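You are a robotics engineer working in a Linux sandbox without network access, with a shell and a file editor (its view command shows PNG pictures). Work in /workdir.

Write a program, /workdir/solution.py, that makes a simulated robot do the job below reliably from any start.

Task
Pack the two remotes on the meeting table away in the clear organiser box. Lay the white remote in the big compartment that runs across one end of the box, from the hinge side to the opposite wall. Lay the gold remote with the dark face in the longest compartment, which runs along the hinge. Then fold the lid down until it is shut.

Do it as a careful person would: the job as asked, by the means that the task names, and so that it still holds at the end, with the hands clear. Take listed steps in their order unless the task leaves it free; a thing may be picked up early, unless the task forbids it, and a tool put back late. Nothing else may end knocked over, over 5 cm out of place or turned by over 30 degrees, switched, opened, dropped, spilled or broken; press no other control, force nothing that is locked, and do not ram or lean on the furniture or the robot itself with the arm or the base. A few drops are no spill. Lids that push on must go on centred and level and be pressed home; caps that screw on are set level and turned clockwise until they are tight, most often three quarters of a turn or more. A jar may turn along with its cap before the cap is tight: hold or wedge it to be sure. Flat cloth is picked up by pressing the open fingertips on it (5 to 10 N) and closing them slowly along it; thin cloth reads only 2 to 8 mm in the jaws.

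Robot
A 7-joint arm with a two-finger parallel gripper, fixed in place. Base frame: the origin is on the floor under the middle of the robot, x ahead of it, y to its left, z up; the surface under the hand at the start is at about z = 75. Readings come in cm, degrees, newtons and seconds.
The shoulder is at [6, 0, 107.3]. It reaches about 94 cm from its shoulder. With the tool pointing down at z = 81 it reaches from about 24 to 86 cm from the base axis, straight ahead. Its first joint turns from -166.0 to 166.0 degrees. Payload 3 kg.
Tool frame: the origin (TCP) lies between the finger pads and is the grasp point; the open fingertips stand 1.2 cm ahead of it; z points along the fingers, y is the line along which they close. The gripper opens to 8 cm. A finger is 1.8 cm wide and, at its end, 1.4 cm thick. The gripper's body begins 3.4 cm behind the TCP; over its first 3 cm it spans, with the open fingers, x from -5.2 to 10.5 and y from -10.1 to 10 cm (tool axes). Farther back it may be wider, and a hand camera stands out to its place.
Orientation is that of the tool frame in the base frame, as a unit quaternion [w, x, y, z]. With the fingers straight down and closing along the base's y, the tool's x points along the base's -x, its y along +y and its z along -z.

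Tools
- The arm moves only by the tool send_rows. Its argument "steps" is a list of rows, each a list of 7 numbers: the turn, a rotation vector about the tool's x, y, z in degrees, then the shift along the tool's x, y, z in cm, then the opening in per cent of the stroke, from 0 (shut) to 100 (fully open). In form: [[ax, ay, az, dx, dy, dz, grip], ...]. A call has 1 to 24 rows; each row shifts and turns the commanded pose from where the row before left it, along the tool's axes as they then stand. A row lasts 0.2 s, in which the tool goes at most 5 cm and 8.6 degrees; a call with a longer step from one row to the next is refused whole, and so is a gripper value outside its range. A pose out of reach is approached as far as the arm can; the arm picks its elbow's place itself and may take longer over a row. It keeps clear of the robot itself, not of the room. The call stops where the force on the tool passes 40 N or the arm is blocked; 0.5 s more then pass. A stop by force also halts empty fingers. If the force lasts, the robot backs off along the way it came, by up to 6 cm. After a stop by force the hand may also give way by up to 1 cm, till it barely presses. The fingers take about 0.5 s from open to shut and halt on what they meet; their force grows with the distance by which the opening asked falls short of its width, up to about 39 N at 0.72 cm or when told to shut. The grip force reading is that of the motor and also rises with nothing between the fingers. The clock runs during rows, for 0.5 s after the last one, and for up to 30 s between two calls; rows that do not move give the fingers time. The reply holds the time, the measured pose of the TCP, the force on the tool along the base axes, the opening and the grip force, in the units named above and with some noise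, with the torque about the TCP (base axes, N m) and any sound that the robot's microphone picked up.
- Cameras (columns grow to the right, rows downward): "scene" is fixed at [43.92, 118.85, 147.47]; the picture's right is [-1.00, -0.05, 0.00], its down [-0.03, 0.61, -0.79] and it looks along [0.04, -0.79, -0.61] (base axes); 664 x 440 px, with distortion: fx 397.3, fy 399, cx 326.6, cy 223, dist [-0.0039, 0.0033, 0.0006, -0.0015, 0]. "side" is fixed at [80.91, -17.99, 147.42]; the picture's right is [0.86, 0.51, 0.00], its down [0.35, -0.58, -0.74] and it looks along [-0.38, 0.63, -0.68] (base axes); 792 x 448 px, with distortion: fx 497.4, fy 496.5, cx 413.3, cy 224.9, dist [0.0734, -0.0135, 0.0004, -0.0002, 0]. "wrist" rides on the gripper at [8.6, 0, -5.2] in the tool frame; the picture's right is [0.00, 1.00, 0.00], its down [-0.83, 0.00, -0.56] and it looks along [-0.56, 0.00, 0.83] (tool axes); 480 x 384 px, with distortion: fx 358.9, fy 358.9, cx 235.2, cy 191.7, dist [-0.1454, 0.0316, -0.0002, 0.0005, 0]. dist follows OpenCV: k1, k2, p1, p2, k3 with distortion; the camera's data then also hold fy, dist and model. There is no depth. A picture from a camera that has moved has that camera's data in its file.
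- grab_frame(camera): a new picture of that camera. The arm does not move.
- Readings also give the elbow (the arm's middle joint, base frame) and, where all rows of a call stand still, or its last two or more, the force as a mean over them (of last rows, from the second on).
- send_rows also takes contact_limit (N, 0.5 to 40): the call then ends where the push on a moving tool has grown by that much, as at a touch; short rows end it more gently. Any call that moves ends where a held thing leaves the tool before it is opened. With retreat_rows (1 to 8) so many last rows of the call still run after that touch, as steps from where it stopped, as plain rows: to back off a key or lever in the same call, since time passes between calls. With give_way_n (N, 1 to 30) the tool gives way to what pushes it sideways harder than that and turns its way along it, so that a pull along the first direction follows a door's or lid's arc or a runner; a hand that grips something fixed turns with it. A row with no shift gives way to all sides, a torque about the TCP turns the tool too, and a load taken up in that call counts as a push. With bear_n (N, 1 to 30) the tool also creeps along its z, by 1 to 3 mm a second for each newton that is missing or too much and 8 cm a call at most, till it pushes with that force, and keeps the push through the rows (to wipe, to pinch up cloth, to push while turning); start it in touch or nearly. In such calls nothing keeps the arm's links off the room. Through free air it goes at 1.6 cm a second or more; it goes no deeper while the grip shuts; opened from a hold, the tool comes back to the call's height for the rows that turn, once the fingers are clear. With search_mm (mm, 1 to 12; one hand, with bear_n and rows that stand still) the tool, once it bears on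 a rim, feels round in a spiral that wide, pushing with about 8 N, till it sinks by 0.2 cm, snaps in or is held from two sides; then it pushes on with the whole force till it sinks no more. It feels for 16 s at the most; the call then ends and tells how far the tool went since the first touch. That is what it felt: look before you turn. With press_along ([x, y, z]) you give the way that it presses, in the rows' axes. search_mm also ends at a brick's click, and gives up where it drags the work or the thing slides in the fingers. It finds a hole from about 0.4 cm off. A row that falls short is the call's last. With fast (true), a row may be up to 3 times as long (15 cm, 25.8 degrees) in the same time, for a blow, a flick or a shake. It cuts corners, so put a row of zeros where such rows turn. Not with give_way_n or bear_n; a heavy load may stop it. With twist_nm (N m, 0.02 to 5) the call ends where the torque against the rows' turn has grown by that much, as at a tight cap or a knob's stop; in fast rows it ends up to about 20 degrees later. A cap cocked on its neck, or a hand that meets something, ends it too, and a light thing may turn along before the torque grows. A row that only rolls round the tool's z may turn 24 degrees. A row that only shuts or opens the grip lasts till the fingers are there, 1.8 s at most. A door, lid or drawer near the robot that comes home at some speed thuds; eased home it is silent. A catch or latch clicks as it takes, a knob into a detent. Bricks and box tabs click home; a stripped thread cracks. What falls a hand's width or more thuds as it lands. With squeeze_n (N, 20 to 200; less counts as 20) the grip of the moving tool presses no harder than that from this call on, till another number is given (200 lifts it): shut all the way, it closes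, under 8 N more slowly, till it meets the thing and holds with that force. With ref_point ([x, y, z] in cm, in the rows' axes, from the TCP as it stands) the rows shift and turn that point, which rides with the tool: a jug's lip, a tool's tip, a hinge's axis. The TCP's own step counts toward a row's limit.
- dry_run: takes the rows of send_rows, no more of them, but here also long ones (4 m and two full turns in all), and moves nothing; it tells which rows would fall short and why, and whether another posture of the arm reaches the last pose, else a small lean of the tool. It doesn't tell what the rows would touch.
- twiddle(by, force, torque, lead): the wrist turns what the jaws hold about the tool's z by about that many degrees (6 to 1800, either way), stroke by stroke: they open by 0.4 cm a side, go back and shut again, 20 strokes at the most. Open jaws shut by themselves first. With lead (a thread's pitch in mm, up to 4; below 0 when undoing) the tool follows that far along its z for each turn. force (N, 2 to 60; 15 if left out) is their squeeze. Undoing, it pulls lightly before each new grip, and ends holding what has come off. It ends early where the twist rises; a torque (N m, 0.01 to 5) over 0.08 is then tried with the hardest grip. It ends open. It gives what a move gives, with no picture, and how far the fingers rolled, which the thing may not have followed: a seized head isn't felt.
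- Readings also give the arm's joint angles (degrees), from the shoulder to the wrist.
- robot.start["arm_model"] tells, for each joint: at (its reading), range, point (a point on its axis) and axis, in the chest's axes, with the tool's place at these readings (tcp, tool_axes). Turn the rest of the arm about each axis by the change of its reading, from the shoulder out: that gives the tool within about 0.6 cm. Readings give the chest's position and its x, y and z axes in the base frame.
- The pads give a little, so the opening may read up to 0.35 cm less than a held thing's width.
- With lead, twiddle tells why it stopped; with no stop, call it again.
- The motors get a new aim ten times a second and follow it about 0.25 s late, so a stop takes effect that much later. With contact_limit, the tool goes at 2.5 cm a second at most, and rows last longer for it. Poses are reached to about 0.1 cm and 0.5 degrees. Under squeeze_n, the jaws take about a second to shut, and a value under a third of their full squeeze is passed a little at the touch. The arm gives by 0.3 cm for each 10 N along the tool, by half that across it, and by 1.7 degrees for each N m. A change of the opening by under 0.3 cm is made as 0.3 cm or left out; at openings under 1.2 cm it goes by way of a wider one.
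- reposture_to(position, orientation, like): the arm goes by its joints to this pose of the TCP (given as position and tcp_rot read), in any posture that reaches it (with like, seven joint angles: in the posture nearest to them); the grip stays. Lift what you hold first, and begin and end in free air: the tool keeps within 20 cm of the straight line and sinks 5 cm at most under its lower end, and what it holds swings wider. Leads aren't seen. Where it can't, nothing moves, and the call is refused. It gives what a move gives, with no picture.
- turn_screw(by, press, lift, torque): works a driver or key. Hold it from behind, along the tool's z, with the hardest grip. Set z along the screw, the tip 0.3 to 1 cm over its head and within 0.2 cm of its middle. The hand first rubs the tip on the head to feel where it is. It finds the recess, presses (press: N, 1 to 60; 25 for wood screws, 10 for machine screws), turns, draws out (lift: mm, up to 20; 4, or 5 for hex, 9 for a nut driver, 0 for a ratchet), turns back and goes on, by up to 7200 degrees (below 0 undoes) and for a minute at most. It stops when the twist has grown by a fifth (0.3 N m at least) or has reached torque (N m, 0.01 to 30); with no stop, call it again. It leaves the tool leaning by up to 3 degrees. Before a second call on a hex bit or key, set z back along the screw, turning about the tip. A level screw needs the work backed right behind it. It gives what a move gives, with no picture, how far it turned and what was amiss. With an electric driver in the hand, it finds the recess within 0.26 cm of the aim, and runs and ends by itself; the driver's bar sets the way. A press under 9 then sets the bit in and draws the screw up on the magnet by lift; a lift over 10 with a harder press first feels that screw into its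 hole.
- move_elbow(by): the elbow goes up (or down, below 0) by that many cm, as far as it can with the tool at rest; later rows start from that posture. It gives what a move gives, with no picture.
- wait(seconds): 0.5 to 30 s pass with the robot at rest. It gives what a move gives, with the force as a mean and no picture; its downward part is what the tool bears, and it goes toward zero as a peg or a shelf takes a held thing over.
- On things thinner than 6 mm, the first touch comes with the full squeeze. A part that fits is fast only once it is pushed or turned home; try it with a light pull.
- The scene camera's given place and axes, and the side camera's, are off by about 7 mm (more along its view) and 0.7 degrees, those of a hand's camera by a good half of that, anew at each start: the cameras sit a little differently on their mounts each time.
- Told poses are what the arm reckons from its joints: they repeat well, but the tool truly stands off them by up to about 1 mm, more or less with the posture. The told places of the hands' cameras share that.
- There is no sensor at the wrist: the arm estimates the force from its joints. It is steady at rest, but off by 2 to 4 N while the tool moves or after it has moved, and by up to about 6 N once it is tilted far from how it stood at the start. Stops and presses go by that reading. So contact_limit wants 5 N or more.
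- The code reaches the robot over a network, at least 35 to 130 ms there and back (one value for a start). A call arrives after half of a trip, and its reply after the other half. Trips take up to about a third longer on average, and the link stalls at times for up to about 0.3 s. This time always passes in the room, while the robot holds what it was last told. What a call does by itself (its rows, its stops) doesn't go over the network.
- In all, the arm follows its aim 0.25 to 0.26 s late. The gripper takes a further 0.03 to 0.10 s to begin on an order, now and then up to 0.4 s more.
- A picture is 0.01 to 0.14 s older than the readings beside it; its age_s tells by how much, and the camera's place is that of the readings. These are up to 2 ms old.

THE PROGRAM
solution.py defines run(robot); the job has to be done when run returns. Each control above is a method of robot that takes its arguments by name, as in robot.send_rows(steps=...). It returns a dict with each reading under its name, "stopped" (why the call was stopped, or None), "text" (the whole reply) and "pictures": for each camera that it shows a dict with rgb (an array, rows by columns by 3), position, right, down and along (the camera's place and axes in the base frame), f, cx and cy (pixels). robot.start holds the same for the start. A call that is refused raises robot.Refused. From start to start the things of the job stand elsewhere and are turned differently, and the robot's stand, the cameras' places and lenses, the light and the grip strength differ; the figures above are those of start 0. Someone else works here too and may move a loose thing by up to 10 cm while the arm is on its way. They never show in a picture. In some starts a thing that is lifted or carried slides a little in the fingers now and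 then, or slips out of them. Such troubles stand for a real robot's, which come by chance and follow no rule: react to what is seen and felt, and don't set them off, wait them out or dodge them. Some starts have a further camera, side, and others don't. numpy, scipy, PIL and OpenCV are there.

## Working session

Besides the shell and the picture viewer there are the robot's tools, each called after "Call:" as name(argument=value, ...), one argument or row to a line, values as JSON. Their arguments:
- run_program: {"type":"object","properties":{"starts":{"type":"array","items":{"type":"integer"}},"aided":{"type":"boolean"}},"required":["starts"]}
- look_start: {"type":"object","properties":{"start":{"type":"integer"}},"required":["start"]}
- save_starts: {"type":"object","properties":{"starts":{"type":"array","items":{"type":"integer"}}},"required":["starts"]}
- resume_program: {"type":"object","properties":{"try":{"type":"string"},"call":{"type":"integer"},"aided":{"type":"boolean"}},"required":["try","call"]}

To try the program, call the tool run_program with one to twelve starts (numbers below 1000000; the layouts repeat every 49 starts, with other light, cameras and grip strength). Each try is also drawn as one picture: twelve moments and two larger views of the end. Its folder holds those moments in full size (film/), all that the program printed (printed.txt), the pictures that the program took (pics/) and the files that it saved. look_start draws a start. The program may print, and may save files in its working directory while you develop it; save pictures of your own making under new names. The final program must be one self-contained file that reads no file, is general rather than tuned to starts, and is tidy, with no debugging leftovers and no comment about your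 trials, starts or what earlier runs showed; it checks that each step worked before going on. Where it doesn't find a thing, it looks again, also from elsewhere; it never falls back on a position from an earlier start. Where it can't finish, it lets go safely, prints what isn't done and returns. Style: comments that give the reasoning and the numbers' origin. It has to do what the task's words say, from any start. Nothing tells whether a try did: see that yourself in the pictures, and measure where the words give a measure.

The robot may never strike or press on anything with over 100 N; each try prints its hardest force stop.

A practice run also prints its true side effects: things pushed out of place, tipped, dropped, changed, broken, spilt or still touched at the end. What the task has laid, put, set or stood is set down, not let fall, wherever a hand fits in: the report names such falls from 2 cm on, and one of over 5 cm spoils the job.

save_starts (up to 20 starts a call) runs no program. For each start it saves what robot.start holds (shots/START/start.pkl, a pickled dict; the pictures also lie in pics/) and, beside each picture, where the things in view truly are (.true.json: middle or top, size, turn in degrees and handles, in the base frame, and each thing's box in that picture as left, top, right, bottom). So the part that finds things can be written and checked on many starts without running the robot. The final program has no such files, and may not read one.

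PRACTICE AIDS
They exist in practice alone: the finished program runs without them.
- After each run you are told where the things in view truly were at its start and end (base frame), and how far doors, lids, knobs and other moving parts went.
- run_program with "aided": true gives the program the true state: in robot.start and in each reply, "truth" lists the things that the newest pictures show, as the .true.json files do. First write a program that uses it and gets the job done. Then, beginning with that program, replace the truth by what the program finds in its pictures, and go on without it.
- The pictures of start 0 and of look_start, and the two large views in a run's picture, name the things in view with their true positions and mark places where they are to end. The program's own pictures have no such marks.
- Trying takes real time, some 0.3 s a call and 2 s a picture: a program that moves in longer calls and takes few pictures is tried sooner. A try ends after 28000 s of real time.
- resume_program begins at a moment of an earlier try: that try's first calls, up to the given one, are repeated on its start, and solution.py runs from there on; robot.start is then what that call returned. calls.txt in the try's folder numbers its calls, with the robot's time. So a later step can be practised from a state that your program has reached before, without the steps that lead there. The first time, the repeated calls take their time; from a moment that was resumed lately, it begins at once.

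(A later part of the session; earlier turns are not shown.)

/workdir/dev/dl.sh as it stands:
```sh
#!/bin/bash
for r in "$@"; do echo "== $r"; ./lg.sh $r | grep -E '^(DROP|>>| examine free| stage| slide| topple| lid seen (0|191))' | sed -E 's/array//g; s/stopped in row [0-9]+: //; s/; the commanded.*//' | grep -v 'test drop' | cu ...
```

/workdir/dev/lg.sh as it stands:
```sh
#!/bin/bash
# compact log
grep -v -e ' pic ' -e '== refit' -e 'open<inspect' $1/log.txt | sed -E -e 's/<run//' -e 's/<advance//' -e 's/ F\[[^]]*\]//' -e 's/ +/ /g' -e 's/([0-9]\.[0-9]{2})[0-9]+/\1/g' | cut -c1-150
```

```bash
cd /workdir/dev && N=60 ./dl.sh ../runs/069_start213; ./lg.sh ../runs/069_start213 | tail -70 | cut -c1-160
```

```text
== ../runs/069_start213
 slide [ 5.82 -0.22 1.44] [-0.34 0. -0.94] [-9.98 4.05 0. ]
DROP white [-2.07 16.45 86.99]
 slide [ 6.2 -0. 1.2] [ 0. 0. -1.] [-6. 0.02 0. ]
>> Mishap: the held thing left the tool
 examine free gold 0.81 (([-15.2 , 16.89, 77.14]), ([-0.02, 0.14, 0.99])) 
>> Mishap: the held thing left the tool
 examine free gold 0.55 (([-25.93, 50.25, 75.81]), ([0.01, 0.09, 1. ])) BACK
>> Giving up: the gold remote was not found
>> Not done: the gold remote is not in its compartment; the lid is not shut
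#211 t495.1 looks_at<examine<examine<find n14 p[28.46, 73.32, 107.01] w7.98 q[90, 52, -38, 46, 30, 88, -10] 
 examine gold 0.26 [-25.89 45.45 76.8 ]
#214 t500.1 looks_at<examine<examine<find n14 p[34.75, 71.26, 107.09] w7.98 q[81, 52, -30, 43, 23, 89, -87] 
#217 t529.3 looks_at<examine<find n22 p[31.91, 21.22, 106.85] w7.98 q[77, -46, -34, 154, -25, 70, 16] 
#218 t530.5 looks_at<examine<find n2 p[31.76, 16.66, 107.02] w7.98 q[69, -53, -32, 157, -26, 73, 24] 
 examine gold 0.41 [-0.1 7.39 76.8 ]
#221 t535.8 looks_at<examine<find n15 p[40.99, 13.43, 106.99] w7.98 q[86, -56, -54, 146, -43, 80, -50] 
#224 t561.8 looks_at<examine<find n15 p[52.4, 40.76, 107.04] w7.98 q[162, -28, -110, 102, -28, 70, 18] 
 examine gold 0.34 [-2.05 16.1 76.8 ]
#227 t567.0 looks_at<examine<find n14 p[61.99, 38.94, 107.11] w7.98 q[164, -54, -99, 82, -54, 87, -55] 
#229 dry would fall short: row 1, 2, 3, 4 (row 1: joint 1 at its end (1 is at the shoulder); short by 5.8 cm and 14.0 degrees; another posture of the 
#230 dry would fall short: row 1, 2, 3 (row 1: joint 1 at its end (1 is at the shoulder); short by 6.1 cm and 4.0 degrees; another posture of the arm 
#231 dry would fall short: row 1, 2, 3, 4, 5, 6 (row 1: joint 1 at its end (1 is at the shoulder); short by 4.6 cm and 18.0 degrees; another posture o
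#232 dry would fall short: row 1, 2, 3 (row 1: joint 1 at its end (1 is at the shoulder); short by 7.0 cm and 27.0 degrees; another posture of the arm
#234 t601.3 looks_at<examine<find n14 p[51.17, 18.05, 107.03] w7.98 q[102, -38, -70, 128, -38, 71, 29] 
 examine gold 0.48 [-1.97 7.35 76.8 ]
#237 t606.6 looks_at<examine<find n14 p[59.45, 13.21, 106.9] w7.98 q[115, -53, -81, 114, -52, 84, -48] 
#239 dry would fall short: row 4 (row 4: joint 1 at its end (1 is at the shoulder); short by 7.3 cm and 17.0 degrees; another posture of the arm reach
#240 dry would fall short: row 4 (row 4: joint 1 at its end (1 is at the shoulder); short by 5.0 cm and 1.0 degrees; another posture of the arm reache
#241 dry would fall short: row 5, 6 (row 5: joint 1 at its end (1 is at the shoulder); short by 4.1 cm and 16.0 degrees; another posture of the arm re
#242 dry would fall short: row 4 (row 4: joint 1 at its end (1 is at the shoulder); short by 6.2 cm and 18.0 degrees; another posture of the arm reach
#243 dry would fall short: row 5, 6 (row 5: joint 1 at its end (1 is at the shoulder); short by 6.8 cm and 10.0 degrees; another posture of the arm re
#244 dry would fall short: row 4, 5 (row 4: joint 1 at its end (1 is at the shoulder); short by 3.8 cm and 2.0 degrees; another posture of the arm rea
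#245 dry would fall short: row 4, 5, 6 (row 4: joint 1 at its end (1 is at the shoulder); short by 1.1 cm and 3.0 degrees; another posture of the arm 
#246 dry would fall short: row 4, 5 (row 4: joint 1 at its end (1 is at the shoulder); short by 4.6 cm and 11.0 degrees; another posture of the arm re
#248 t641.8 looks_at<examine<find n14 p[70.84, 18.77, 107.13] w7.98 q[146, -45, -108, 85, -44, 81, 24] 
 examine gold 0.32 [ 30.87 -12.45 76.8 ]
#251 t646.9 looks_at<examine<find n14 p[78.7, 13.2, 106.87] w7.98 q[154, -60, -106, 60, -56, 93, -60] 
#254 t673.2 looks_at<find_standing<find n14 p[56.15, 27.13, 106.89] w7.98 q[131, -36, -90, 112, -38, 72, 27] 
#257 t677.0 looks_at<find_standing<find n14 p[65.02, 23.34, 107.05] w7.98 q[140, -53, -93, 95, -53, 85, -52] 
#260 t682.3 looks_at<find_standing<find n22 p[59.3, 33.94, 107.05] w7.98 q[154, -34, -108, 98, -34, 74, 68] 
#261 t684.1 looks_at<find_standing<find n6 p[57.51, 36.81, 107.04] w7.98 q[160, -31, -113, 98, -30, 72, 100] 
 standing gold -3 0.09 [-8.8 -2.66 77.55] -3.22
 standing gold -3 0.09 [-8.85 -2.68 77.55] -2.86
 standing sticker -3 0.58 [-8.97 -1.6 77.55] 3.86
 standing sticker -3 0.19 [13.68 -6.66 77.55] -3.98
 standing gold 0 0.18 [-9.86 0.06 77.55] -2.57
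 standing gold 0 0.12 [-9.97 0.29 77.55] -175.57
 standing sticker 0 0.48 [-8.93 -1.93 77.55] -4.51
 standing sticker 0 0.42 [11.41 -0.01 77.55] 1.42
 standing gold 3 0.27 [ 2.29 4.68 77.55] -179.71
 standing gold 3 0.21 [ 2.86 4.67 77.55] -0.04
 standing sticker 3 0.22 [14.34 0.52 77.55] 7.89
 standing sticker 3 0.23 [13.34 0.83 77.55] -176.21
 standing gold -3 -0.02 [-9.27 -3.02 77.55] -180.00
 standing gold -3 0.02 [-9.11 -2.96 77.55] -180.38
 standing sticker -3 0.52 [-10.93 -3.19 77.55] 0.22
 standing sticker -3 0.51 [-11.23 -2.82 77.55] -186.05
 standing gold 0 0.00 [10.95 0.33 77.55] -180.00
 standing gold 0 -0.01 [11.03 0.29 77.55] 0.05
 standing sticker 0 0.54 [-8.56 -0.74 77.55] -188.16
 standing sticker 0 0.57 [-8.49 -0.7 77.55] 1.44
 standing gold 3 0.01 [-9.26 2.87 77.55] -179.99
 standing gold 3 0.07 [-9.2 2.65 77.55] -0.43
 standing sticker 3 0.25 [11.99 2.94 77.55] 1.45
 standing sticker 3 0.24 [11.98 4.04 77.55] 5.33
 standing gold -3 0.07 [ 9.24 -3.09 77.55] -0.01
 standing gold -3 0.13 [ 9.19 -1.57 77.55] -183.07
 standing sticker -3 -0.04 [ 9.59 -6.3 77.55] -2.92e-05
 standing sticker -3 0.05 [ 9.14 -6.38 77.55] -2.05
 standing gold 0 0.00 [-12.71 -1.14 77.55] -179.52
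 standing gold 0 -0.04 [-7.22 0.01 77.55] 1.27
 standing sticker 0 0.28 [-16.66 -0.9 77.55] -204.62
 standing sticker 0 0.19 [-15.99 -0.73 77.55] -1.85
 standing gold 3 -0.00 [-17.49 0.07 77.55] 0.52
 standing gold 3 -0.03 [-17.49 0.68 77.55] -178.18
 standing sticker 3 0.20 [-16.04 2.04 77.55] -177.81
 standing sticker 3 0.18 [-15.61 2.41 77.55] -26.96
>> Giving up: the gold remote was not found
>> Not done: the gold remote is not in its compartment; the lid is not shut
```

View /workdir/runs/069_start213/film.png

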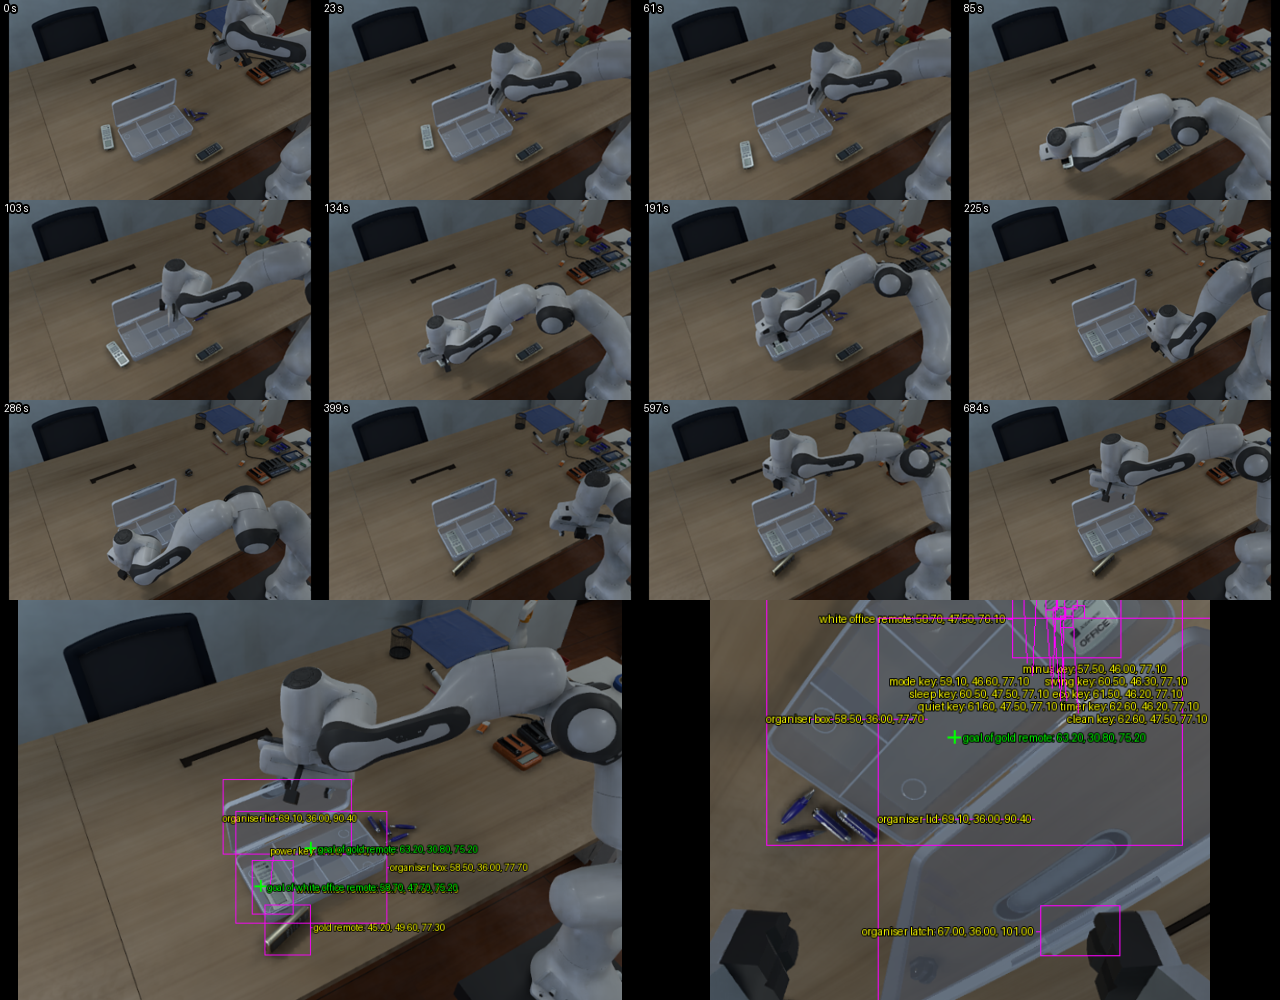

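```bash
cd /workdir/dev && cat src/00_head.py src/10_shots.py src/30_remotes.py
```

```text
"""Pack two remotes into the clear organiser box and fold its lid shut.

Lengths are in cm and angles in degrees.  The box frame has its origin on the
floor under the middle of the box, u from the front wall to the hinge, v along
the hinge towards the big compartment, and z as in the base frame.
"""
import contextlib
import itertools
from collections import namedtuple

import cv2
import numpy as np
from scipy.ndimage import minimum_filter1d
from scipy.optimize import differential_evolution, least_squares
from scipy.spatial.transform import Rotation

UP = np.array([0.0, 0.0, 1.0])
TABLE = 75.0
SHOULDER = np.array([6.0, 0.0, 107.3])


class GiveUp(Exception):
    """The job cannot be carried on safely."""


class Mishap(Exception):
    """A step went wrong in a way that a new look and a new plan may mend."""


def unit(v):
    return np.asarray(v, float) / np.linalg.norm(v, axis=-1, keepdims=True)


def turn(vector):
    """Rotation matrix of a rotation vector."""
    return Rotation.from_rotvec(vector, degrees=True).as_matrix()


def tilted(yaw, pitch, roll):
    angles = np.stack(np.broadcast_arrays(yaw, pitch, roll), -1)
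    return Rotation.from_euler("ZYX", angles, degrees=True).as_matrix()


def turn_between(a, b):
    """Rotation vector that takes the axes a to the axes b, in a's axes."""
    return Rotation.from_matrix(a.T @ b).as_rotvec(degrees=True)


def wrap(angle, span=360):
    return (angle + span / 2) % span - span / 2


def bearing(v):
    return np.degrees(np.arctan2(v[1], v[0]))


class Pose(namedtuple("Pose", "p R")):
    """A frame, or a stack of frames: the origin p and the axes as the columns of R."""

    def __call__(self, points):
        origin = self.p[:, None] if self.p.ndim > 1 else self.p
        return origin + np.asarray(points, float) @ np.swapaxes(self.R, -1, -2)

    def __matmul__(self, other):
        return Pose(self.p + (self.R @ other.p[..., None])[..., 0], self.R @ other.R)

    def local(self, points):
        return (np.asarray(points, float) - self.p) @ self.R

    def inverse(self):
        return Pose(-self.p @ self.R, self.R.T)

    def moved(self, shift):
        return Pose(self.p + shift, self.R)

    def only(self, which):
        return Pose(self.p[which], self.R[which])

    def apart(self, other):
        """Distance and angle to another frame."""
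        return np.linalg.norm(self.p - other.p), np.linalg.norm(turn_between(self.R, other.R))

    @property
    def yaw(self):
        return bearing(self.R[:, 0])


def stack(poses):
    return Pose(*map(np.array, zip(*poses)))


def level(x, y, z, yaw):
    return Pose(np.array([x, y, z], float), turn(yaw * UP))


def grid(*axes):
    return np.array(list(itertools.product(*axes)), float)
# ---------------------------------------------------------------- pictures

# Mixes of red, green and blue.
LIGHT, BLUENESS, GREENNESS = np.full(3, 1 / 3), np.array([-1, 0, 1]), np.array([-1, 2, -1])


class Shot:
    """A picture with the camera that took it."""

    def __init__(self, picture):
        self.picture = picture
        self.told = Pose(np.array(picture["position"], float),
                         np.c_[picture["right"], picture["down"], picture["along"]])
        self.eye = self.told
        # Logarithms of the colours, so that contrasts do not depend on the light.
        self.tone = np.log(np.asarray(picture["rgb"], np.float32) + 8)
        self.blueness = self.mix(BLUENESS)

    def correct(self, fix):
        """Shift (fix[:3]) and turn (fix[3:]) the camera on its mount."""
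        self.eye = self.told @ Pose(np.asarray(fix[:3], float), turn(fix[3:]))
        return self

    def pixels(self, points):
        """Where points show in the picture; far outside it for those out of view."""
        pic, q = self.picture, self.eye.local(points)
        x, y = np.moveaxis(q[..., :2] / np.maximum(q[..., 2:], 1e-3), -1, 0)
        k1, k2, p1, p2, k3 = pic.get("dist", np.zeros(5))
        r2 = x * x + y * y
        gain = 1 + r2 * (k1 + r2 * (k2 + r2 * k3))
        col = pic["f"] * (x * gain + 2 * p1 * x * y + p2 * (r2 + 2 * x * x))
        row = pic.get("fy", pic["f"]) * (y * gain + 2 * p2 * x * y + p1 * (r2 + 2 * y * y))
        at = np.stack([col + pic["cx"], row + pic["cy"]], -1)
        return np.where((r2 < 1.6)[..., None], at, -1e3)  # beyond, the lens model folds back

    def mix(self, weights):
        return self.tone @ np.float32(weights)

    def soft(self, weights, place):
        """A mix without details finer than 0.04 cm at that place, which sampling would garble."""
        sigma = 0.04 * self.picture["f"] / max(np.linalg.norm(place - self.eye.p), 5)
        return cv2.GaussianBlur(self.mix(weights), (0, 0), sigma)

    def sample(self, image, points):
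        """Values of image at a 2-D array of points, NaN out of view."""
        return pick(image, self.pixels(points))


def pick(image, pixels):
    return cv2.remap(image, pixels.astype(np.float32), None, cv2.INTER_LINEAR,
                     borderValue=(np.nan,) * 4)


def sheet(xs, ys, z=0.0):
    """A level array of points."""
    return np.stack(np.meshgrid(xs, ys, [z], indexing="ij"), -1)[:, :, 0]


def smooth(image, sigma):
    """Gaussian blur that passes over NaN."""
    known = np.isfinite(image).astype(np.float32)
    total = cv2.GaussianBlur(np.nan_to_num(image), (0, 0), sigma)
    return total / np.maximum(cv2.GaussianBlur(known, (0, 0), sigma), 1e-3)


def outside(points, half, corner):
    """Signed distance of points from a rounded rectangle about the origin."""
    x, y = (np.abs(points[..., i]) - half[i] + corner for i in (0, 1))
    return beyond(x, y) - corner


def beyond(x, y):
    """Signed distance from the corner x < 0, y < 0."""
    return np.sqrt(np.maximum(x, 0) ** 2 + np.maximum(y, 0) ** 2) + np.minimum(np.maximum(x, y), 0)


def scan(area, maps, stencil, size, yaws):
    """Best score, and the yaw that gives it, of a stencil at each point of area.

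    stencil(points) gives a weight array for each map; size is its radius.
    """
    step = area[1, 0, 0] - area[0, 0, 0]
    span = np.arange(-int(size / step), int(size / step) + 1) * step
    maps = [np.nan_to_num(m).astype(np.float32) for m in maps]
    best, best_yaw = np.full(area.shape[:2], -np.inf), np.zeros(area.shape[:2])
    for yaw in yaws:
        weights = stencil(level(0, 0, 0, yaw).local(sheet(span, span)))
        score = sum(cv2.filter2D(m, -1, w.astype(np.float32), borderType=cv2.BORDER_CONSTANT)
                    for m, w in zip(maps, weights))
        best_yaw[score > best] = yaw
        best = np.maximum(best, score)
    return best, best_yaw


def peaks(area, score, yaw, count, apart):
    """The best places of a scan, as (score, pose)."""
    found, score = [], score.copy()
    for _ in range(count):
        at = np.unravel_index(score.argmax(), score.shape)
        if np.isfinite(score[at]):
            found.append((float(score[at]), level(*area[at], yaw[at])))
        score[np.linalg.norm(area - area[at], axis=-1) < apart] = -np.inf
    return found


def share(mask):
    return mask / mask.sum()
# ---------------------------------------------------------------- the remotes

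# A remote's frame lies in the middle of its face: x towards the display, z out of the face.
# face lists what is printed on it, measured in averaged close views, as
# (log brightness against the table, xs, ys, half length, half width, corner radius).
# keys is the stretch of x that carries keys, which no finger may press.
# shade is the mix of colours in which the face is drawn; hue is one that sets it off from the table.
Remote = namedtuple("Remote", "name length width keys face shade hue", defaults=(LIGHT, BLUENESS))
THICK = 1.8
FACE = TABLE + THICK
WHITE = Remote("white", 15.0, 4.9, (-4.4, 2.0), [
    (0.6, [0], [0], 7.5, 2.45, 0.8),
    (0.3, [-6.5], [0], 0.33, 1.5, 0.1),
    (-0.2, [-5.33], [1.33], 0.32, 0.32, 0),
    (0.4, [-4.0, -2.9, -1.8], [-1.27, 0, 1.27], 0.4, 0.6, 0.35),
    (0.4, [-0.5], [-0.88, 0.88], 0.42, 0.85, 0.4),
    (0.4, [1.15], [-1.5, 1.5], 0.68, 0.55, 0.5),
    (0.35, [1.15], [0], 0.78, 0.78, 0.78),
    (0.3, [4.55], [0], 1.85, 1.48, 0)])
GOLD = Remote("gold", 13.7, 4.7, (-3.8, 1.3), [
    (0.4, [0], [0], 6.85, 2.33, 0.7),
    (-0.5, [0], [0], 6.35, 1.92, 0.4),
    (-0.1, [-5.28], [0], 0.2, 1.08, 0.1),
    (0.1, [-3.41], [-0.9, 0.9], 0.34, 0.67, 0.3),
    (0.1, [-2.26, -1.31, -0.35], [-1.16, 0, 1.16], 0.3, 0.45, 0.28),
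    (0.1, [0.82], [-1.16, 0, 1.16], 0.43, 0.48, 0.4),
    (-0.3, [3.83], [0], 1.77, 1.56, 0)])
# Either remote as it shows when it lies face down, with the sticker standing in for the keys.
# The gold back mirrors the lamps, so its colour has to count as much as its brightness.
STICKER_X = 2.8
BACKS = {
    "white": WHITE._replace(keys=(1.0, 4.6), face=[
        (0.55, [0], [0], 7.45, 2.4, 0.7),
        (0.2, [3.75], [0], 0.45, 1.05, 0),
        (0.35, [2.7], [0], 0.15, 1.2, 0),
        (0.2, [1.8], [0], 0.2, 1.25, 0),
        (0.35, [-4.0], [0], 0.18, 0.2, 0.1)]),
    "gold": GOLD._replace(keys=(1.0, 4.6), shade=LIGHT + 3 * GREENNESS, hue=GREENNESS, face=[
        (0.55, [0], [0], 6.85, 2.3, 0.7),
        (0.4, [2.8], [0], 1.8, 1.55, 0),
        (0.1, [3.75], [0], 0.45, 1.05, 0),
        (0.25, [2.7], [0], 0.15, 1.2, 0),
        (0.1, [1.8], [0], 0.2, 1.25, 0)])}
# The sticker by itself: a bar code and two lines of print.
STICKER = Remote("sticker", 2.7, 2.2, None, [
    (0.5, [0], [0], 3, 3, 0),
    (0.2, [0.95], [0], 0.45, 1.05, 0),
    (0.35, [-0.1], [0], 0.15, 1.2, 0),
    (0.2, [-1.0], [0], 0.2, 1.25, 0)])
# The label on the lid is found in the same way as a remote's face.
LABEL = Remote("label", 10.7, 1.2, None, [
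    (0.35, [0], [0], 5.35, 0.6, 0),
    (-0.2, [-0.05], [0], 1.9, 0.38, 0),
    (0.05, [-4.05], [0], 0.85, 0.22, 0)])
LABEL_SHUT = level(-8.0, 1.2, 81.6, 90)


def outline(remote, points):
    return outside(points, (remote.length / 2, remote.width / 2), 0.6)


def draw(remote, points, step):
    image = np.zeros(points.shape[:2], np.float32)
    for tone, xs, ys, *half, corner in remote.face:
        for middle in grid(xs, ys, [0]):
            cover = np.clip(0.5 - outside(points - middle, half, corner) / step, 0, 1)
            image += cover * (tone - image)
    return image


def relief(image, step, grain):
    """Details from grain to 0.6 cm, clipped so that glare counts no more than print."""
    detail = np.tanh((smooth(image, grain / step) - smooth(image, 0.6 / step)) / 0.12)
    return np.where(np.isfinite(image), detail, np.nan)


def spot_remote(shot, remote, area, count, frame=level(0, 0, 0, 0)):
    """Likely poses of a remote's face in an area that is level in frame, as (likeness, pose)."""
    step = area[1, 0, 0] - area[0, 0, 0]

    def stencil(points):
        edge = outline(remote, points)
        look = relief(draw(remote, points, step), step, 0.15) * (edge < 0.6)
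        return look / np.abs(look).sum(), share(edge < -0.5) - share((edge > 0.5) & (edge < 2))

    shade, hue = (shot.sample(shot.mix(weights), frame(area)) for weights in (remote.shade, remote.hue))
    maps = [relief(shade, step, 0.15), np.tanh((hue - np.nanmedian(hue)) / 0.2) * 0.3]
    score, yaw = scan(area, maps, stencil, 10, range(0, 360, 5))
    fits = [fit_remote([shot], remote, frame @ end, FLAT, (0.3, 0.15))
            for _, pose in peaks(area, score, yaw, count, 3)
            for end in (pose, pose @ level(0, 0, 0, 180))]
    return sorted(fits, key=lambda fit: -fit[0])


# The ways a remote can be off, as shifts along and turns about its own x, y, z.
FLAT = [0, 1, 5]
GRIPPED = [0, 2, 4]
FREE = [0, 1, 2, 3, 4, 5]


def fit_remote(shots, remote, pose, free, grains=(0.3, 0.1), model=None):
    """Shift the face onto the pictures, coarse to fine: likeness (up to 1) and pose.

    The face is drawn, or else its keys are cut from model, a picture and the remote's pose
    in it; the shine on the bevels around them changes too much to be compared.
    """
    if model:
        step, shade = 0.06, LIGHT
        points = sheet(np.arange(remote.keys[0] - 0.3, remote.keys[1] + 0.3, step), np.arange(-1.8, 1.8, step))
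        drawing = model[0].sample(model[0].soft(shade, model[1].p), model[1](points))
        mask = np.isfinite(drawing)
    else:
        step, shade = 0.1, remote.shade
        points = sheet(np.arange(-9, 9, step), np.arange(-4, 4, step))
        drawing, mask = draw(remote, points, step), outline(remote, points) < 0.4

    def placed(x):
        change = np.zeros(6)
        change[free] = x - 10  # kept off zero, so that the derivatives' relative steps are even
        return pose @ Pose(change[:3], turn(change[3:] * 8))

    def misfit(x):
        face = placed(x)(points)
        seen = np.concatenate([relief(shot.sample(light, face), step, grain)[mask]
                               for shot, light in zip(shots, lights)])
        known = np.isfinite(seen)
        a, b = np.nan_to_num(seen), look * known
        return a / (np.linalg.norm(a) + 1e-6) - b / (np.linalg.norm(b) + 1e-6), known.mean()

    x, lights = np.full(len(free), 10.0), [shot.soft(shade, pose.p) for shot in shots]
    for grain in grains:
        look = np.tile(relief(drawing, step, grain)[mask], len(shots))
        x = least_squares(lambda x: misfit(x)[0], x, diff_step=0.003, max_nfev=12, ftol=1e-3,
                          bounds=(5, 15)).x
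    error, shown = misfit(x)
    return (1 - error @ error / 2) * min(1, shown / 0.5), placed(x)


def spot_aslant(shot, remote, area, count, plane):
    """Likely poses of a remote's face that is parallel to plane, with its middle as high as plane's origin."""
    for likeness, seen in spot_remote(shot, remote, area, count, plane):
        ray = seen.p - shot.eye.p
        yield likeness, Pose(shot.eye.p + ray * (plane.p[2] - shot.eye.p[2]) / ray[2], seen.R)


def fit_fallen(shots, remote, planes):
    """Poses in which a remote may lie about like one of planes, either way up, as (likeness, side, pose)."""
    area = sheet(*[np.arange(-26, 26, 0.2)] * 2)
    for side in (remote, BACKS[remote.name]):
        guesses = [guess for shot in shots for plane in planes for guess in spot_aslant(shot, side, area, 1, plane)]
        for _, guess in sorted(guesses, key=lambda guess: -guess[0])[:12]:
            likeness, pose = fit_remote(shots, side, guess, FREE, (0.5, 0.3, 0.15))
            # Other things reach 0.5 as a face.  Any long edge reaches 0.6 as a back, but 0.2 as its sticker.
            if side is remote and likeness > 0.6:
                yield likeness, side, pose
            elif side is not remote and likeness > 0.55:
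                if fit_remote(shots, STICKER, pose @ level(STICKER_X, 0, 0, 0), [0, 1], [0.15])[0] > 0.4:
                    yield likeness, side, pose


def fit_standing(shots, remote, bay):
    """Poses in which a remote may stand on a long edge along the x of the frame bay, as fit_fallen
    gives them.  Upright, its back mirrors the table, so that only the sticker can be relied on."""
    area = sheet(np.arange(-13, 13, 0.1), np.arange(-8, 8, 0.1))
    looks = (remote, remote, 0), (BACKS[remote.name], STICKER, STICKER_X)
    for shot, across, (side, look, x) in itertools.product(shots, (-3, 0, 3), looks):
        wall = bay @ level(0, across, FLOOR + remote.width / 2, 0)
        wall = wall @ Pose(np.zeros(3), turn([-90 * np.sign(wall.local(shot.eye.p)[1]), 0, 0]))
        for _, seen in itertools.islice(spot_aslant(shot, look, area, 2, wall), 2):
            end = turn(180 * UP * (seen.R[:, 0] @ wall.R[:, 0] < 0))
            likeness, pose = fit_remote([shot], look, Pose(seen.p, wall.R @ end), GRIPPED, (0.15, 0.1))
            log('     standing', look.name, across, likeness, bay.local(pose.p), pose.yaw - bay.yaw)
            if likeness > 0.6 and unit(pose.local(shot.eye.p))[2] > 0.2:  # more edge-on, any spot looks like it
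                yield likeness, side, pose @ level(-x, 0, 0, 0)


class Wood:
    """A map of where some picture shows bare table around the box."""

    def __init__(self, shots, box):
        self.box, span = box, np.arange(-60, 60, 0.5)
        area, bare = box(sheet(span, span, TABLE)), np.zeros((len(span),) * 2, bool)
        for shot in shots:
            tone = shot.sample(cv2.GaussianBlur(shot.tone, (0, 0), 1), area)
            if np.isfinite(tone[80:, 60:200]).any():
                tone -= np.nanmedian(tone[80:, 60:200], axis=(0, 1))  # mostly wood, by the box and behind it
                light = tone.mean(axis=2, keepdims=True)  # shadows change this, but not the hue
                bare |= (np.abs(tone - light).max(axis=2) < 0.08) & (np.abs(light[..., 0]) < 0.5)
        self.bare = cv2.erode(bare.astype(np.uint8), np.ones((5, 5), np.uint8)) > 0

    def doubt(self, points):
        """The share of points that are not known to have 1 cm of bare table around them."""
        u, v = np.clip(self.box.local(points)[..., :2] * 2 + 120, 0, 239).astype(int).reshape(-1, 2).T
        return 1 - self.bare[u, v].mean()
```

```bash
cd /workdir/dev && cat src/40_room.py; sed -n 280,316p src/70_job.py; ./lg.sh ../runs/069_start213 | grep -v dry | sed -n '/examine free gold 0.81/,/^#211/p' | cut -c1-150; ls ../runs/069_start213/pics | grep png | tail -42 | tr '\n' ' '
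```

```text
# ---------------------------------------------------------------- clearances

HINGE = np.array([10.35, 0, 80.3])
LIP, LIP_V = 20.4, 3.6  # the lips beside the latch: how far from the hinge, and where along v
FOLDED = 0.0
STANDING = 86.0  # the hinge's friction holds the lid only from about 84 to 89 degrees
FALLEN = 191.7  # a jolt tips it backwards, until its front edge lies on the table
DOWN = np.diag([1.0, -1.0, -1.0])  # tool pointing down, the camera towards +x
# Middle and half sizes of each remote's compartment, and the direction of its length.
BAYS = {"white": (np.array([0.25, 11.58, 0]), (9.25, 5.0), 0),
        "gold": (np.array([4.68, -5.1, 0]), (4.8, 11.5), 90)}


def lid_frame(box, angle):
    """On the hinge, x from the lid's front edge to the hinge, z out of its top."""
    return box @ Pose(HINGE, turn([0, angle, 0]))


def lid_has_fallen(shot, box):
    """Whether both side edges of the lid show behind the box, as a step from blue-grey to wood."""
    blueness = cv2.GaussianBlur(shot.blueness, (0, 0), 1)
    within, beside = (shot.sample(blueness, lid_frame(box, FALLEN)(sheet(np.arange(-17, -2.5, 0.5), [-v, v], 0.5)))
                      for v in (16.4, 18.3))
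    return (within - beside > 0.06).mean() > 0.7  # the standing lid gives at most half of that


def loop(x0, x1, y0, y1, z, step):
    """Points round a level rectangle."""
    xs, ys = (np.linspace(a, b, int(np.ceil(abs(b - a) / step)) + 1) for a, b in ((x0, x1), (y0, y1)))
    return np.r_[grid(xs, [y0, y1], [z]), grid([x0, x1], ys[1:-1], [z]).reshape(-1, 3)]


def loft(*cuts):
    """Points all over a part of the hand, given by cuts across the tool's z as
    (x from, x to, half width, distance behind the TCP).  No wall of the box fits between them."""
    cuts = np.array(cuts, float)
    between = [np.linspace(a, b, int(np.ceil(np.abs(b - a).max())) + 1)[1:] for a, b in zip(cuts, cuts[1:])]
    return np.concatenate([loop(x0, x1, -y, y, -back, 1.0) for x0, x1, y, back in np.vstack([cuts[:1], *between])])


# The gripper's housing, a box on it, and the camera with its bracket, measured in pictures and by touch.
HOUSING = np.r_[
    loft((-1.8, 1.8, 9.2, 3.4), (-1.3, 1.3, 10.05, 4.3), (-2.3, 2.3, 9.5, 4.6), (-2.2, 2.2, 10.1, 5.6),
         (-3.2, 3.2, 9.3, 6.6), (-2.9, 2.9, 10.1, 8.6), (-3.2, 3.2, 8.2, 10.6)),
    loft((-5.2, -3, 1.8, 4.5), (-5.2, -3, 1.8, 9.3)),
    loft((3, 6, 1.7, 5)),
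    loft((6.3, 6.3, 1.7, 5), (7.3, 7.3, 1.7, 3.7), (9.7, 9.7, 1.7, 5), (11.2, 11.2, 1.7, 7.3), (9, 9, 1.7, 8.8))]


def finger_points(opening):
    """The fingers, 1.4 thick at the tips, widen outwards to 2.55 at their roots."""
    zs = np.arange(1.2, -3.4, -0.35)
    thick = np.interp(-zs, [-1.2, 0.3, 2.2], [1.4, 1.45, 2.55])
    edges = [grid([-0.9, 0.9], [opening / 2, opening / 2 + t], [z]) for z, t in zip(zs, thick)]
    finger = np.concatenate(edges + [loop(-0.9, 0.9, opening / 2, opening / 2 + 1.4, 1.2, 0.5)])
    return np.r_[finger, finger * [1, -1, 1]]


def remote_points(remote):
    x, y = remote.length / 2, remote.width / 2
    return np.r_[loop(-x, x, -y, y, 0, 0.5), loop(-x, x, -y, y, -THICK, 0.5)]


def wrist(tool):
    """The wrist's middle, 20.7 behind the TCP and 8.8 aside towards the shoulder; and that way."""
    z = tool.R[..., 2]
    back = tool.p - 20.7 * z
    inward = SHOULDER - back
    inward = unit(inward - z * (inward * z).sum(axis=-1, keepdims=True))
    return back + 8.8 * inward, inward


def heading(tool):
    """The hand's roll on the wrist: 0 with the camera towards the robot."""
    inward, x = wrist(tool)[1], tool.R[..., 0]
    sine = (np.cross(x, inward) * tool.R[..., 2]).sum(axis=-1)
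    return wrap(np.degrees(np.arctan2(sine, (x * inward).sum(axis=-1))) - 45) + 45


def aimed(p, z, roll):
    """The tool at p, pointing along z, with the given heading."""
    x = turn(-z * roll) @ wrist(Pose(p, np.c_[z, z, z]))[1]
    return Pose(p, np.c_[x, np.cross(z, x), z])


def stretch(tool):
    return np.linalg.norm(wrist(tool)[0] - SHOULDER, axis=-1)


def overreach(tool):
    """Above 0 where the arm can't take a pose.  By its joint ranges the wrist gets from
    20 to 71.9 from the shoulder, and the heading from -119 to 209."""
    span = stretch(tool)
    return np.max([span - 71.4, 21 - span, (np.abs(heading(tool) - 45) - 155) / 5], axis=0)


def within_reach(tool):
    """The same pose, shifted level towards or away from the shoulder as far as needed."""
    outward = unit((tool.p - SHOULDER) * [1, 1, 0])
    for _ in range(5):
        tool = tool.moved(outward * (np.clip(stretch(tool), 23, 71) - stretch(tool)))
    return tool


def arm_points(tool):
    """Middles of balls of radius 5.5 that cover wrist and forearm, with the elbow up."""
    joint = wrist(tool)[0]
    way = unit(SHOULDER - joint)
    span = np.clip(np.linalg.norm(SHOULDER - joint, axis=-1, keepdims=True), 20, 72)
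    cosine = (span ** 2 + 39.3 ** 2 - 32.7 ** 2) / (2 * span * 39.3)  # forearm and upper arm
    forearm = way * cosine + unit(UP - way * way[:, 2:]) * np.sqrt(np.maximum(1 - cosine ** 2, 0))
    hand = tool([[0, 0, -14], [0, -4, -14], [0, 0, -18], [0, 0, -22]])
    return np.concatenate([hand, joint[:, None] + forearm[:, None] * np.c_[[0, 5, 10, 16, 22]]], axis=1)


def prism(side, z, low, high):
    """Distance from a body that spans low to high in z and whose outline is side away."""
    return beyond(side, np.maximum(z - high, low - z))


class Room:
    """What is known to stand on the table."""

    lid_top = 1.45

    def __init__(self, box, lid):
        self.box, self.lid = box, lid
        self.remotes = {}

    def with_lid(self, lid):
        room = Room(self.box, lid)
        room.remotes = self.remotes
        return room

    def box_gap(self, points):
        q = self.box.local(points)
        side = np.minimum(np.abs(outside(q - BOX_MIDDLE, BOX_HALF, 2)) - 0.25, off_dividers(q) - 0.08)
        return prism(side, q[..., 2], 0, RIM + 0.05)

    def lid_gap(self, points):
        """The lid is a tray; a hand touches its inside 0.9 behind the plane of its edge.

        Its thin wall can pass between the hand's points, and the least push on it far from
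        the hinge tips the lid; so the wall counts as nearer, by 0.6 at the front edge.
        """
        q = lid_frame(self.box, self.lid).local(points)
        side = outside(q - [-10.1, 0, 0], (9.75, 17.2), 2)
        latch = outside(q - [-20.4, 0, 0], (0.8, 2.2), 0)
        wall = prism(np.abs(side + 0.15) - 0.15, q[..., 2], 0, 1.45) + 0.03 * np.clip(q[..., 0], -20, 0)
        return np.min([prism(side, q[..., 2], 0.9, self.lid_top), prism(latch, q[..., 2], -2.2, 1), wall], axis=0)

    def remote_gap(self, points, but=None):
        gap = np.full(points.shape[:-1], np.inf)
        for remote in (WHITE, GOLD):
            if remote.name in self.remotes and not (but and but.name == remote.name):
                q = self.remotes[remote.name].local(points)
                gap = np.minimum(gap, prism(outline(remote, q), q[..., 2], -THICK, 0))
        return gap

    def gap(self, points, but=None):
        lid_gap = self.lid_gap(points) - 0.2  # a touch would topple the lid
        return np.min([self.box_gap(points), lid_gap, self.remote_gap(points, but)], axis=0)

    def clearance(self, tools, opening, remote=None, held=None):
        """Least gap of hand, arm and a held remote for each of a stack of tool poses."""
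        hand = tools(np.r_[HOUSING, finger_points(opening)])
        gaps = [self.gap(hand, remote), hand[:, :len(HOUSING), 2] - TABLE,
                self.gap(arm_points(tools), remote) - 5.7]
        if held is not None:
            load = tools(held(remote_points(remote)))
            # It may slide round in the fingers on the way, by up to about 9 degrees.
            droop = 0.16 * np.linalg.norm((load - tools.p[:, None])[..., :2], axis=-1, keepdims=True)
            gaps += [self.gap(load - droop * UP, remote), load[..., 2] - TABLE + 0.5]
        return np.concatenate(gaps, axis=1).min(axis=1)


class Bay(Room):
    """The room made solid around one compartment and behind the lid, so that a search
    for a pose in it always feels which way is out."""

    lid_top = 40

    def __init__(self, room, remote):
        super().__init__(room.box, room.lid)
        self.middle, self.half, _ = BAYS[remote.name]

    def box_gap(self, points):
        q = self.box.local(points)
        return beyond(-outside(q - self.middle, self.half, 0.5), q[..., 2] - RIM - 0.05)
        shots = list(itertools.islice(self.looks_at(bay.p), 3))
        fits = [fit for fit in fit_standing(shots, remote, bay) if self.inside(remote, fit[2])]
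        if not fits:
            raise GiveUp(f"the {remote.name} remote was not found")
        _, side, self.room.remotes[remote.name] = max(fits, key=lambda fit: fit[0])
        return side, self.room.remotes[remote.name]

    # ------------------------------------------------------------ handling a remote

    def hover(self, remote, pose, tool, opening):
        """A stop on the roomiest way down to a pose at a remote, if possible with most of it in view."""
        backed, box = tool.moved(-9 * tool.R[:, 2]), self.room.box
        off_lid = 3 * box.R[:, 0] * np.sign(box.local(tool.p)[0] - HINGE[0])
        middled = backed.moved((pose.p - tool.p) * 0.6)
        options = []
        for stop in map(within_reach, (middled, middled.moved(off_lid), backed, tool.moved(9 * UP))):
            way = fill([stop, stop, self.above(tool, 3), tool], 0.5, 4)
            gaps = self.room.clearance(stack(way), opening, remote)
            if gaps.min() > 0.2:
                options.append((round(np.minimum(gaps[:10], 1).mean(), 1), stop))
        return max(options, key=lambda option: option[0], default=(0, None))[1]

    def way_to(self, remote, pose, tool, opening):
        """The way from here down to a pose at a remote, if it is clear and in reach."""
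        stop = self.hover(remote, pose, tool, opening)
        way = stop and self.route(self.arm.tool, stop, opening)
        return way + [tool] if way and self.arm.can(way + [tool]) else None

    def approach(self, remote, pose, tool, opening):
        """Stop above a remote for a last look, in case it has been moved; correct tool by it."""
        self.arm.open(max(opening, remote.width))
        self.go(self.hover(remote, pose, tool, opening))
        likeness, seen = fit_remote([self.look()], remote, pose, FLAT)
        shift, twist = seen.apart(pose)
        log('   close look', likeness, shift, twist)
        if likeness < 0.42 or shift > 0.9 or twist > 3:
            raise Mishap(f"the {remote.name} remote is no longer where it was")
 examine free gold 0.81 (array([-15.2 , 16.89, 77.14]), array([-0.02, 0.14, 0.99])) 
 laying height 4.01
#152 t276.8 open<approach<take<pack n1 p[46.99, 45.63, 106.89] w6.71 q[63, 12, -16, 104, 4, 65, -85] 
#154 t278.9 go<go<approach<take<pack n6 p[42.23, 55.0, 85.67] w6.71 q[68, 35, -12, 102, 10, 44, -65] 
 close look 0.92 0.03 0.01
#156 t280.8 take<pack n5 p[40.7, 58.07, 79.4] w6.71 q[69, 45, -11, 96, 12, 40, -64] 
#157 t282.8 feel<take<pack n7 p[40.72, 58.04, 76.42] w6.71 q[68, 48, -10, 95, 12, 38, -64] 
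#158 t284.4 open<take<pack n1 p[40.71, 58.03, 76.42] w4.63 q[68, 48, -10, 95, 12, 38, -64] 
 grip 1.0 1.6 6.7 [ 5.63 0. -0.39] 
#160 t286.2 back_off<take<pack n5 p[40.64, 58.1, 82.95] w4.63 q[69, 41, -11, 97, 10, 43, -63] 
 lid 86.0 box [58.4 36. ] 0 | [ 0.3 11.5 76.1] -180 0 | [-15.2 16.7 82.4] 116 0
 boxcheck 0.57 0.47
 boxcheck 1.17 1.17
 in hand 0.99 [-0. -0. 0.] [-0. 0.13 -0. ]
#165 t290.4 go<go<pack n15 p[43.57, 51.65, 87.76] w0.0 q[77, 28, -22, 124, 4, 8, -55] stopped in row 7: the held thing left the tool; the commanded po
 lid 86.0 box [58.4 36. ] 0 | [ 0.3 11.5 76.1] -180 0 | [-13.2 13.6 77.3] -68 90
>> Mishap: stopped in row 7: the held thing left the tool; the commanded pose is now the measured one
#166 t291.3 open<recover n1 p[43.56, 51.65, 87.75] w0.0 q[77, 28, -22, 124, 4, 8, -55] 
#168 t294.8 go<go<inspect n13 p[47.65, 29.07, 106.99] w0.0 q[77, -9, -40, 126, -6, 60, 5] 
 met 0.78 [58.44 36.08 0. ] 0.19
 label 0.14 [ 1. -0. 0.26]
 lid seen 86.0
 in place white 0.89 [ 0.27 11.63 77. ]
 in place gold 0.41 [ -1.64 -15.17 77. ]
#174 t305.6 looks_at<examine<find n4 p[40.31, 40.34, 107.01] w7.98 q[82, -3, -32, 122, -2, 61, 2] 
 examine gold 0.39 [-0.98 7.46 76.8 ]
#177 t310.4 looks_at<examine<find n14 p[50.1, 39.84, 106.96] w7.98 q[76, 10, -36, 108, 7, 64, -88] 
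#180 t344.3 looks_at<examine<find n14 p[8.63, 19.17, 106.86] w7.98 q[80, -76, 2, 171, 1, 84, -1] 
 examine gold 0.41 [-60.64 -16.79 76.8 ]
#183 t349.7 looks_at<examine<find n16 p[16.76, 22.07, 106.95] w7.98 q[95, -67, -26, 165, -24, 81, -69] 
#186 t374.5 looks_at<examine<find n16 p[13.18, 17.39, 107.02] w7.98 q[70, -77, -2, 171, -2, 86, 3] 
 examine gold 0.49 [-61.12 -16.85 76.8 ]
#189 t380.1 looks_at<examine<find n17 p[20.03, 13.64, 106.94] w7.98 q[84, -85, -29, 169, -29, 95, -64] 
#192 t404.3 looks_at<examine<find n22 p[44.18, 3.57, 107.11] w7.98 q[62, -46, -49, 146, -35, 72, -9] 
#193 t407.8 looks_at<examine<find n14 p[59.47, -2.79, 107.01] w7.98 q[79, -11, -79, 121, -13, 62, 10] 
 examine gold 0.31 [ 30.07 -16.67 76.8 ]
#196 t412.6 looks_at<examine<find n14 p[64.97, -10.67, 106.98] w7.98 q[102, -34, -99, 105, -35, 72, -60] 
#199 t436.1 looks_at<examine<find n15 p[33.86, 39.48, 106.92] w7.98 q[94, -14, -38, 131, -10, 61, 8] 
 examine gold 0.36 [-0.47 7.51 76.8 ]
#202 t440.9 looks_at<examine<find n14 p[43.49, 39.8, 106.93] w7.98 q[98, 0, -51, 119, 0, 61, -84] 
#205 t465.4 looks_at<examine<find n14 p[35.17, 63.7, 107.04] w7.98 q[100, 37, -49, 78, 27, 76, -14] 
 examine gold 0.26 [-38.72 58.07 76.8 ]
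#208 t470.5 looks_at<examine<find n14 p[44.48, 66.05, 106.95] w7.98 q[74, 50, -31, 47, 24, 87, -88] 
 examine free gold 0.55 (array([-25.93, 50.25, 75.81]), array([0.01, 0.09, 1. ])) BACK
#211 t495.1 looks_at<examine<examine<find n14 p[28.46, 73.32, 107.01] w7.98 q[90, 52, -38, 46, 30, 88, -10] 
152_wrist.png 155_scene.png 156_side.png 157_wrist.png 165_wrist.png 166_scene.png 167_side.png 170_wrist.png 173_wrist.png 180_wrist.png 184_wrist.png 186_scene.png 187_side.png 188_wrist.png 195_wrist.png 196_scene.png 197_side.png 200_wrist.png 203_wrist.png 207_wrist.png 210_wrist.png 214_wrist.png 217_wrist.png 222_wrist.png 225_wrist.png 229_wrist.png 232_wrist.png 236_wrist.png 239_wrist.png 243_wrist.png 246_wrist.png 251_wrist.png 254_wrist.png 258_wrist.png 261_wrist.png 269_wrist.png 272_wrist.png 284_wrist.png 287_wrist.png 291_wrist.png 294_wrist.png 298_wrist.png 
```

```bash
cd /workdir/dev && python3 - <<'E'
import cv2,numpy as np
R='../runs/069_start213/pics/'
ims=[cv2.imread(R+f+'_wrist.png') for f in ('195','200','203','229','232','251')]
a=np.vstack([np.hstack(ims[:3]),np.hstack(ims[3:])])
s=cv2.imread(R+'196_scene.png'); d=cv2.imread(R+'197_side.png')
b=np.zeros((448,1440,3),np.uint8); b[:440,:664]=s[:440,:664]; b[:,664:]=d[:448,:776]
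cv2.imwrite('m1.png',np.clip(np.vstack([a,b])*1.5,0,255).astype(np.uint8))
E
```

```text
(no output)
```

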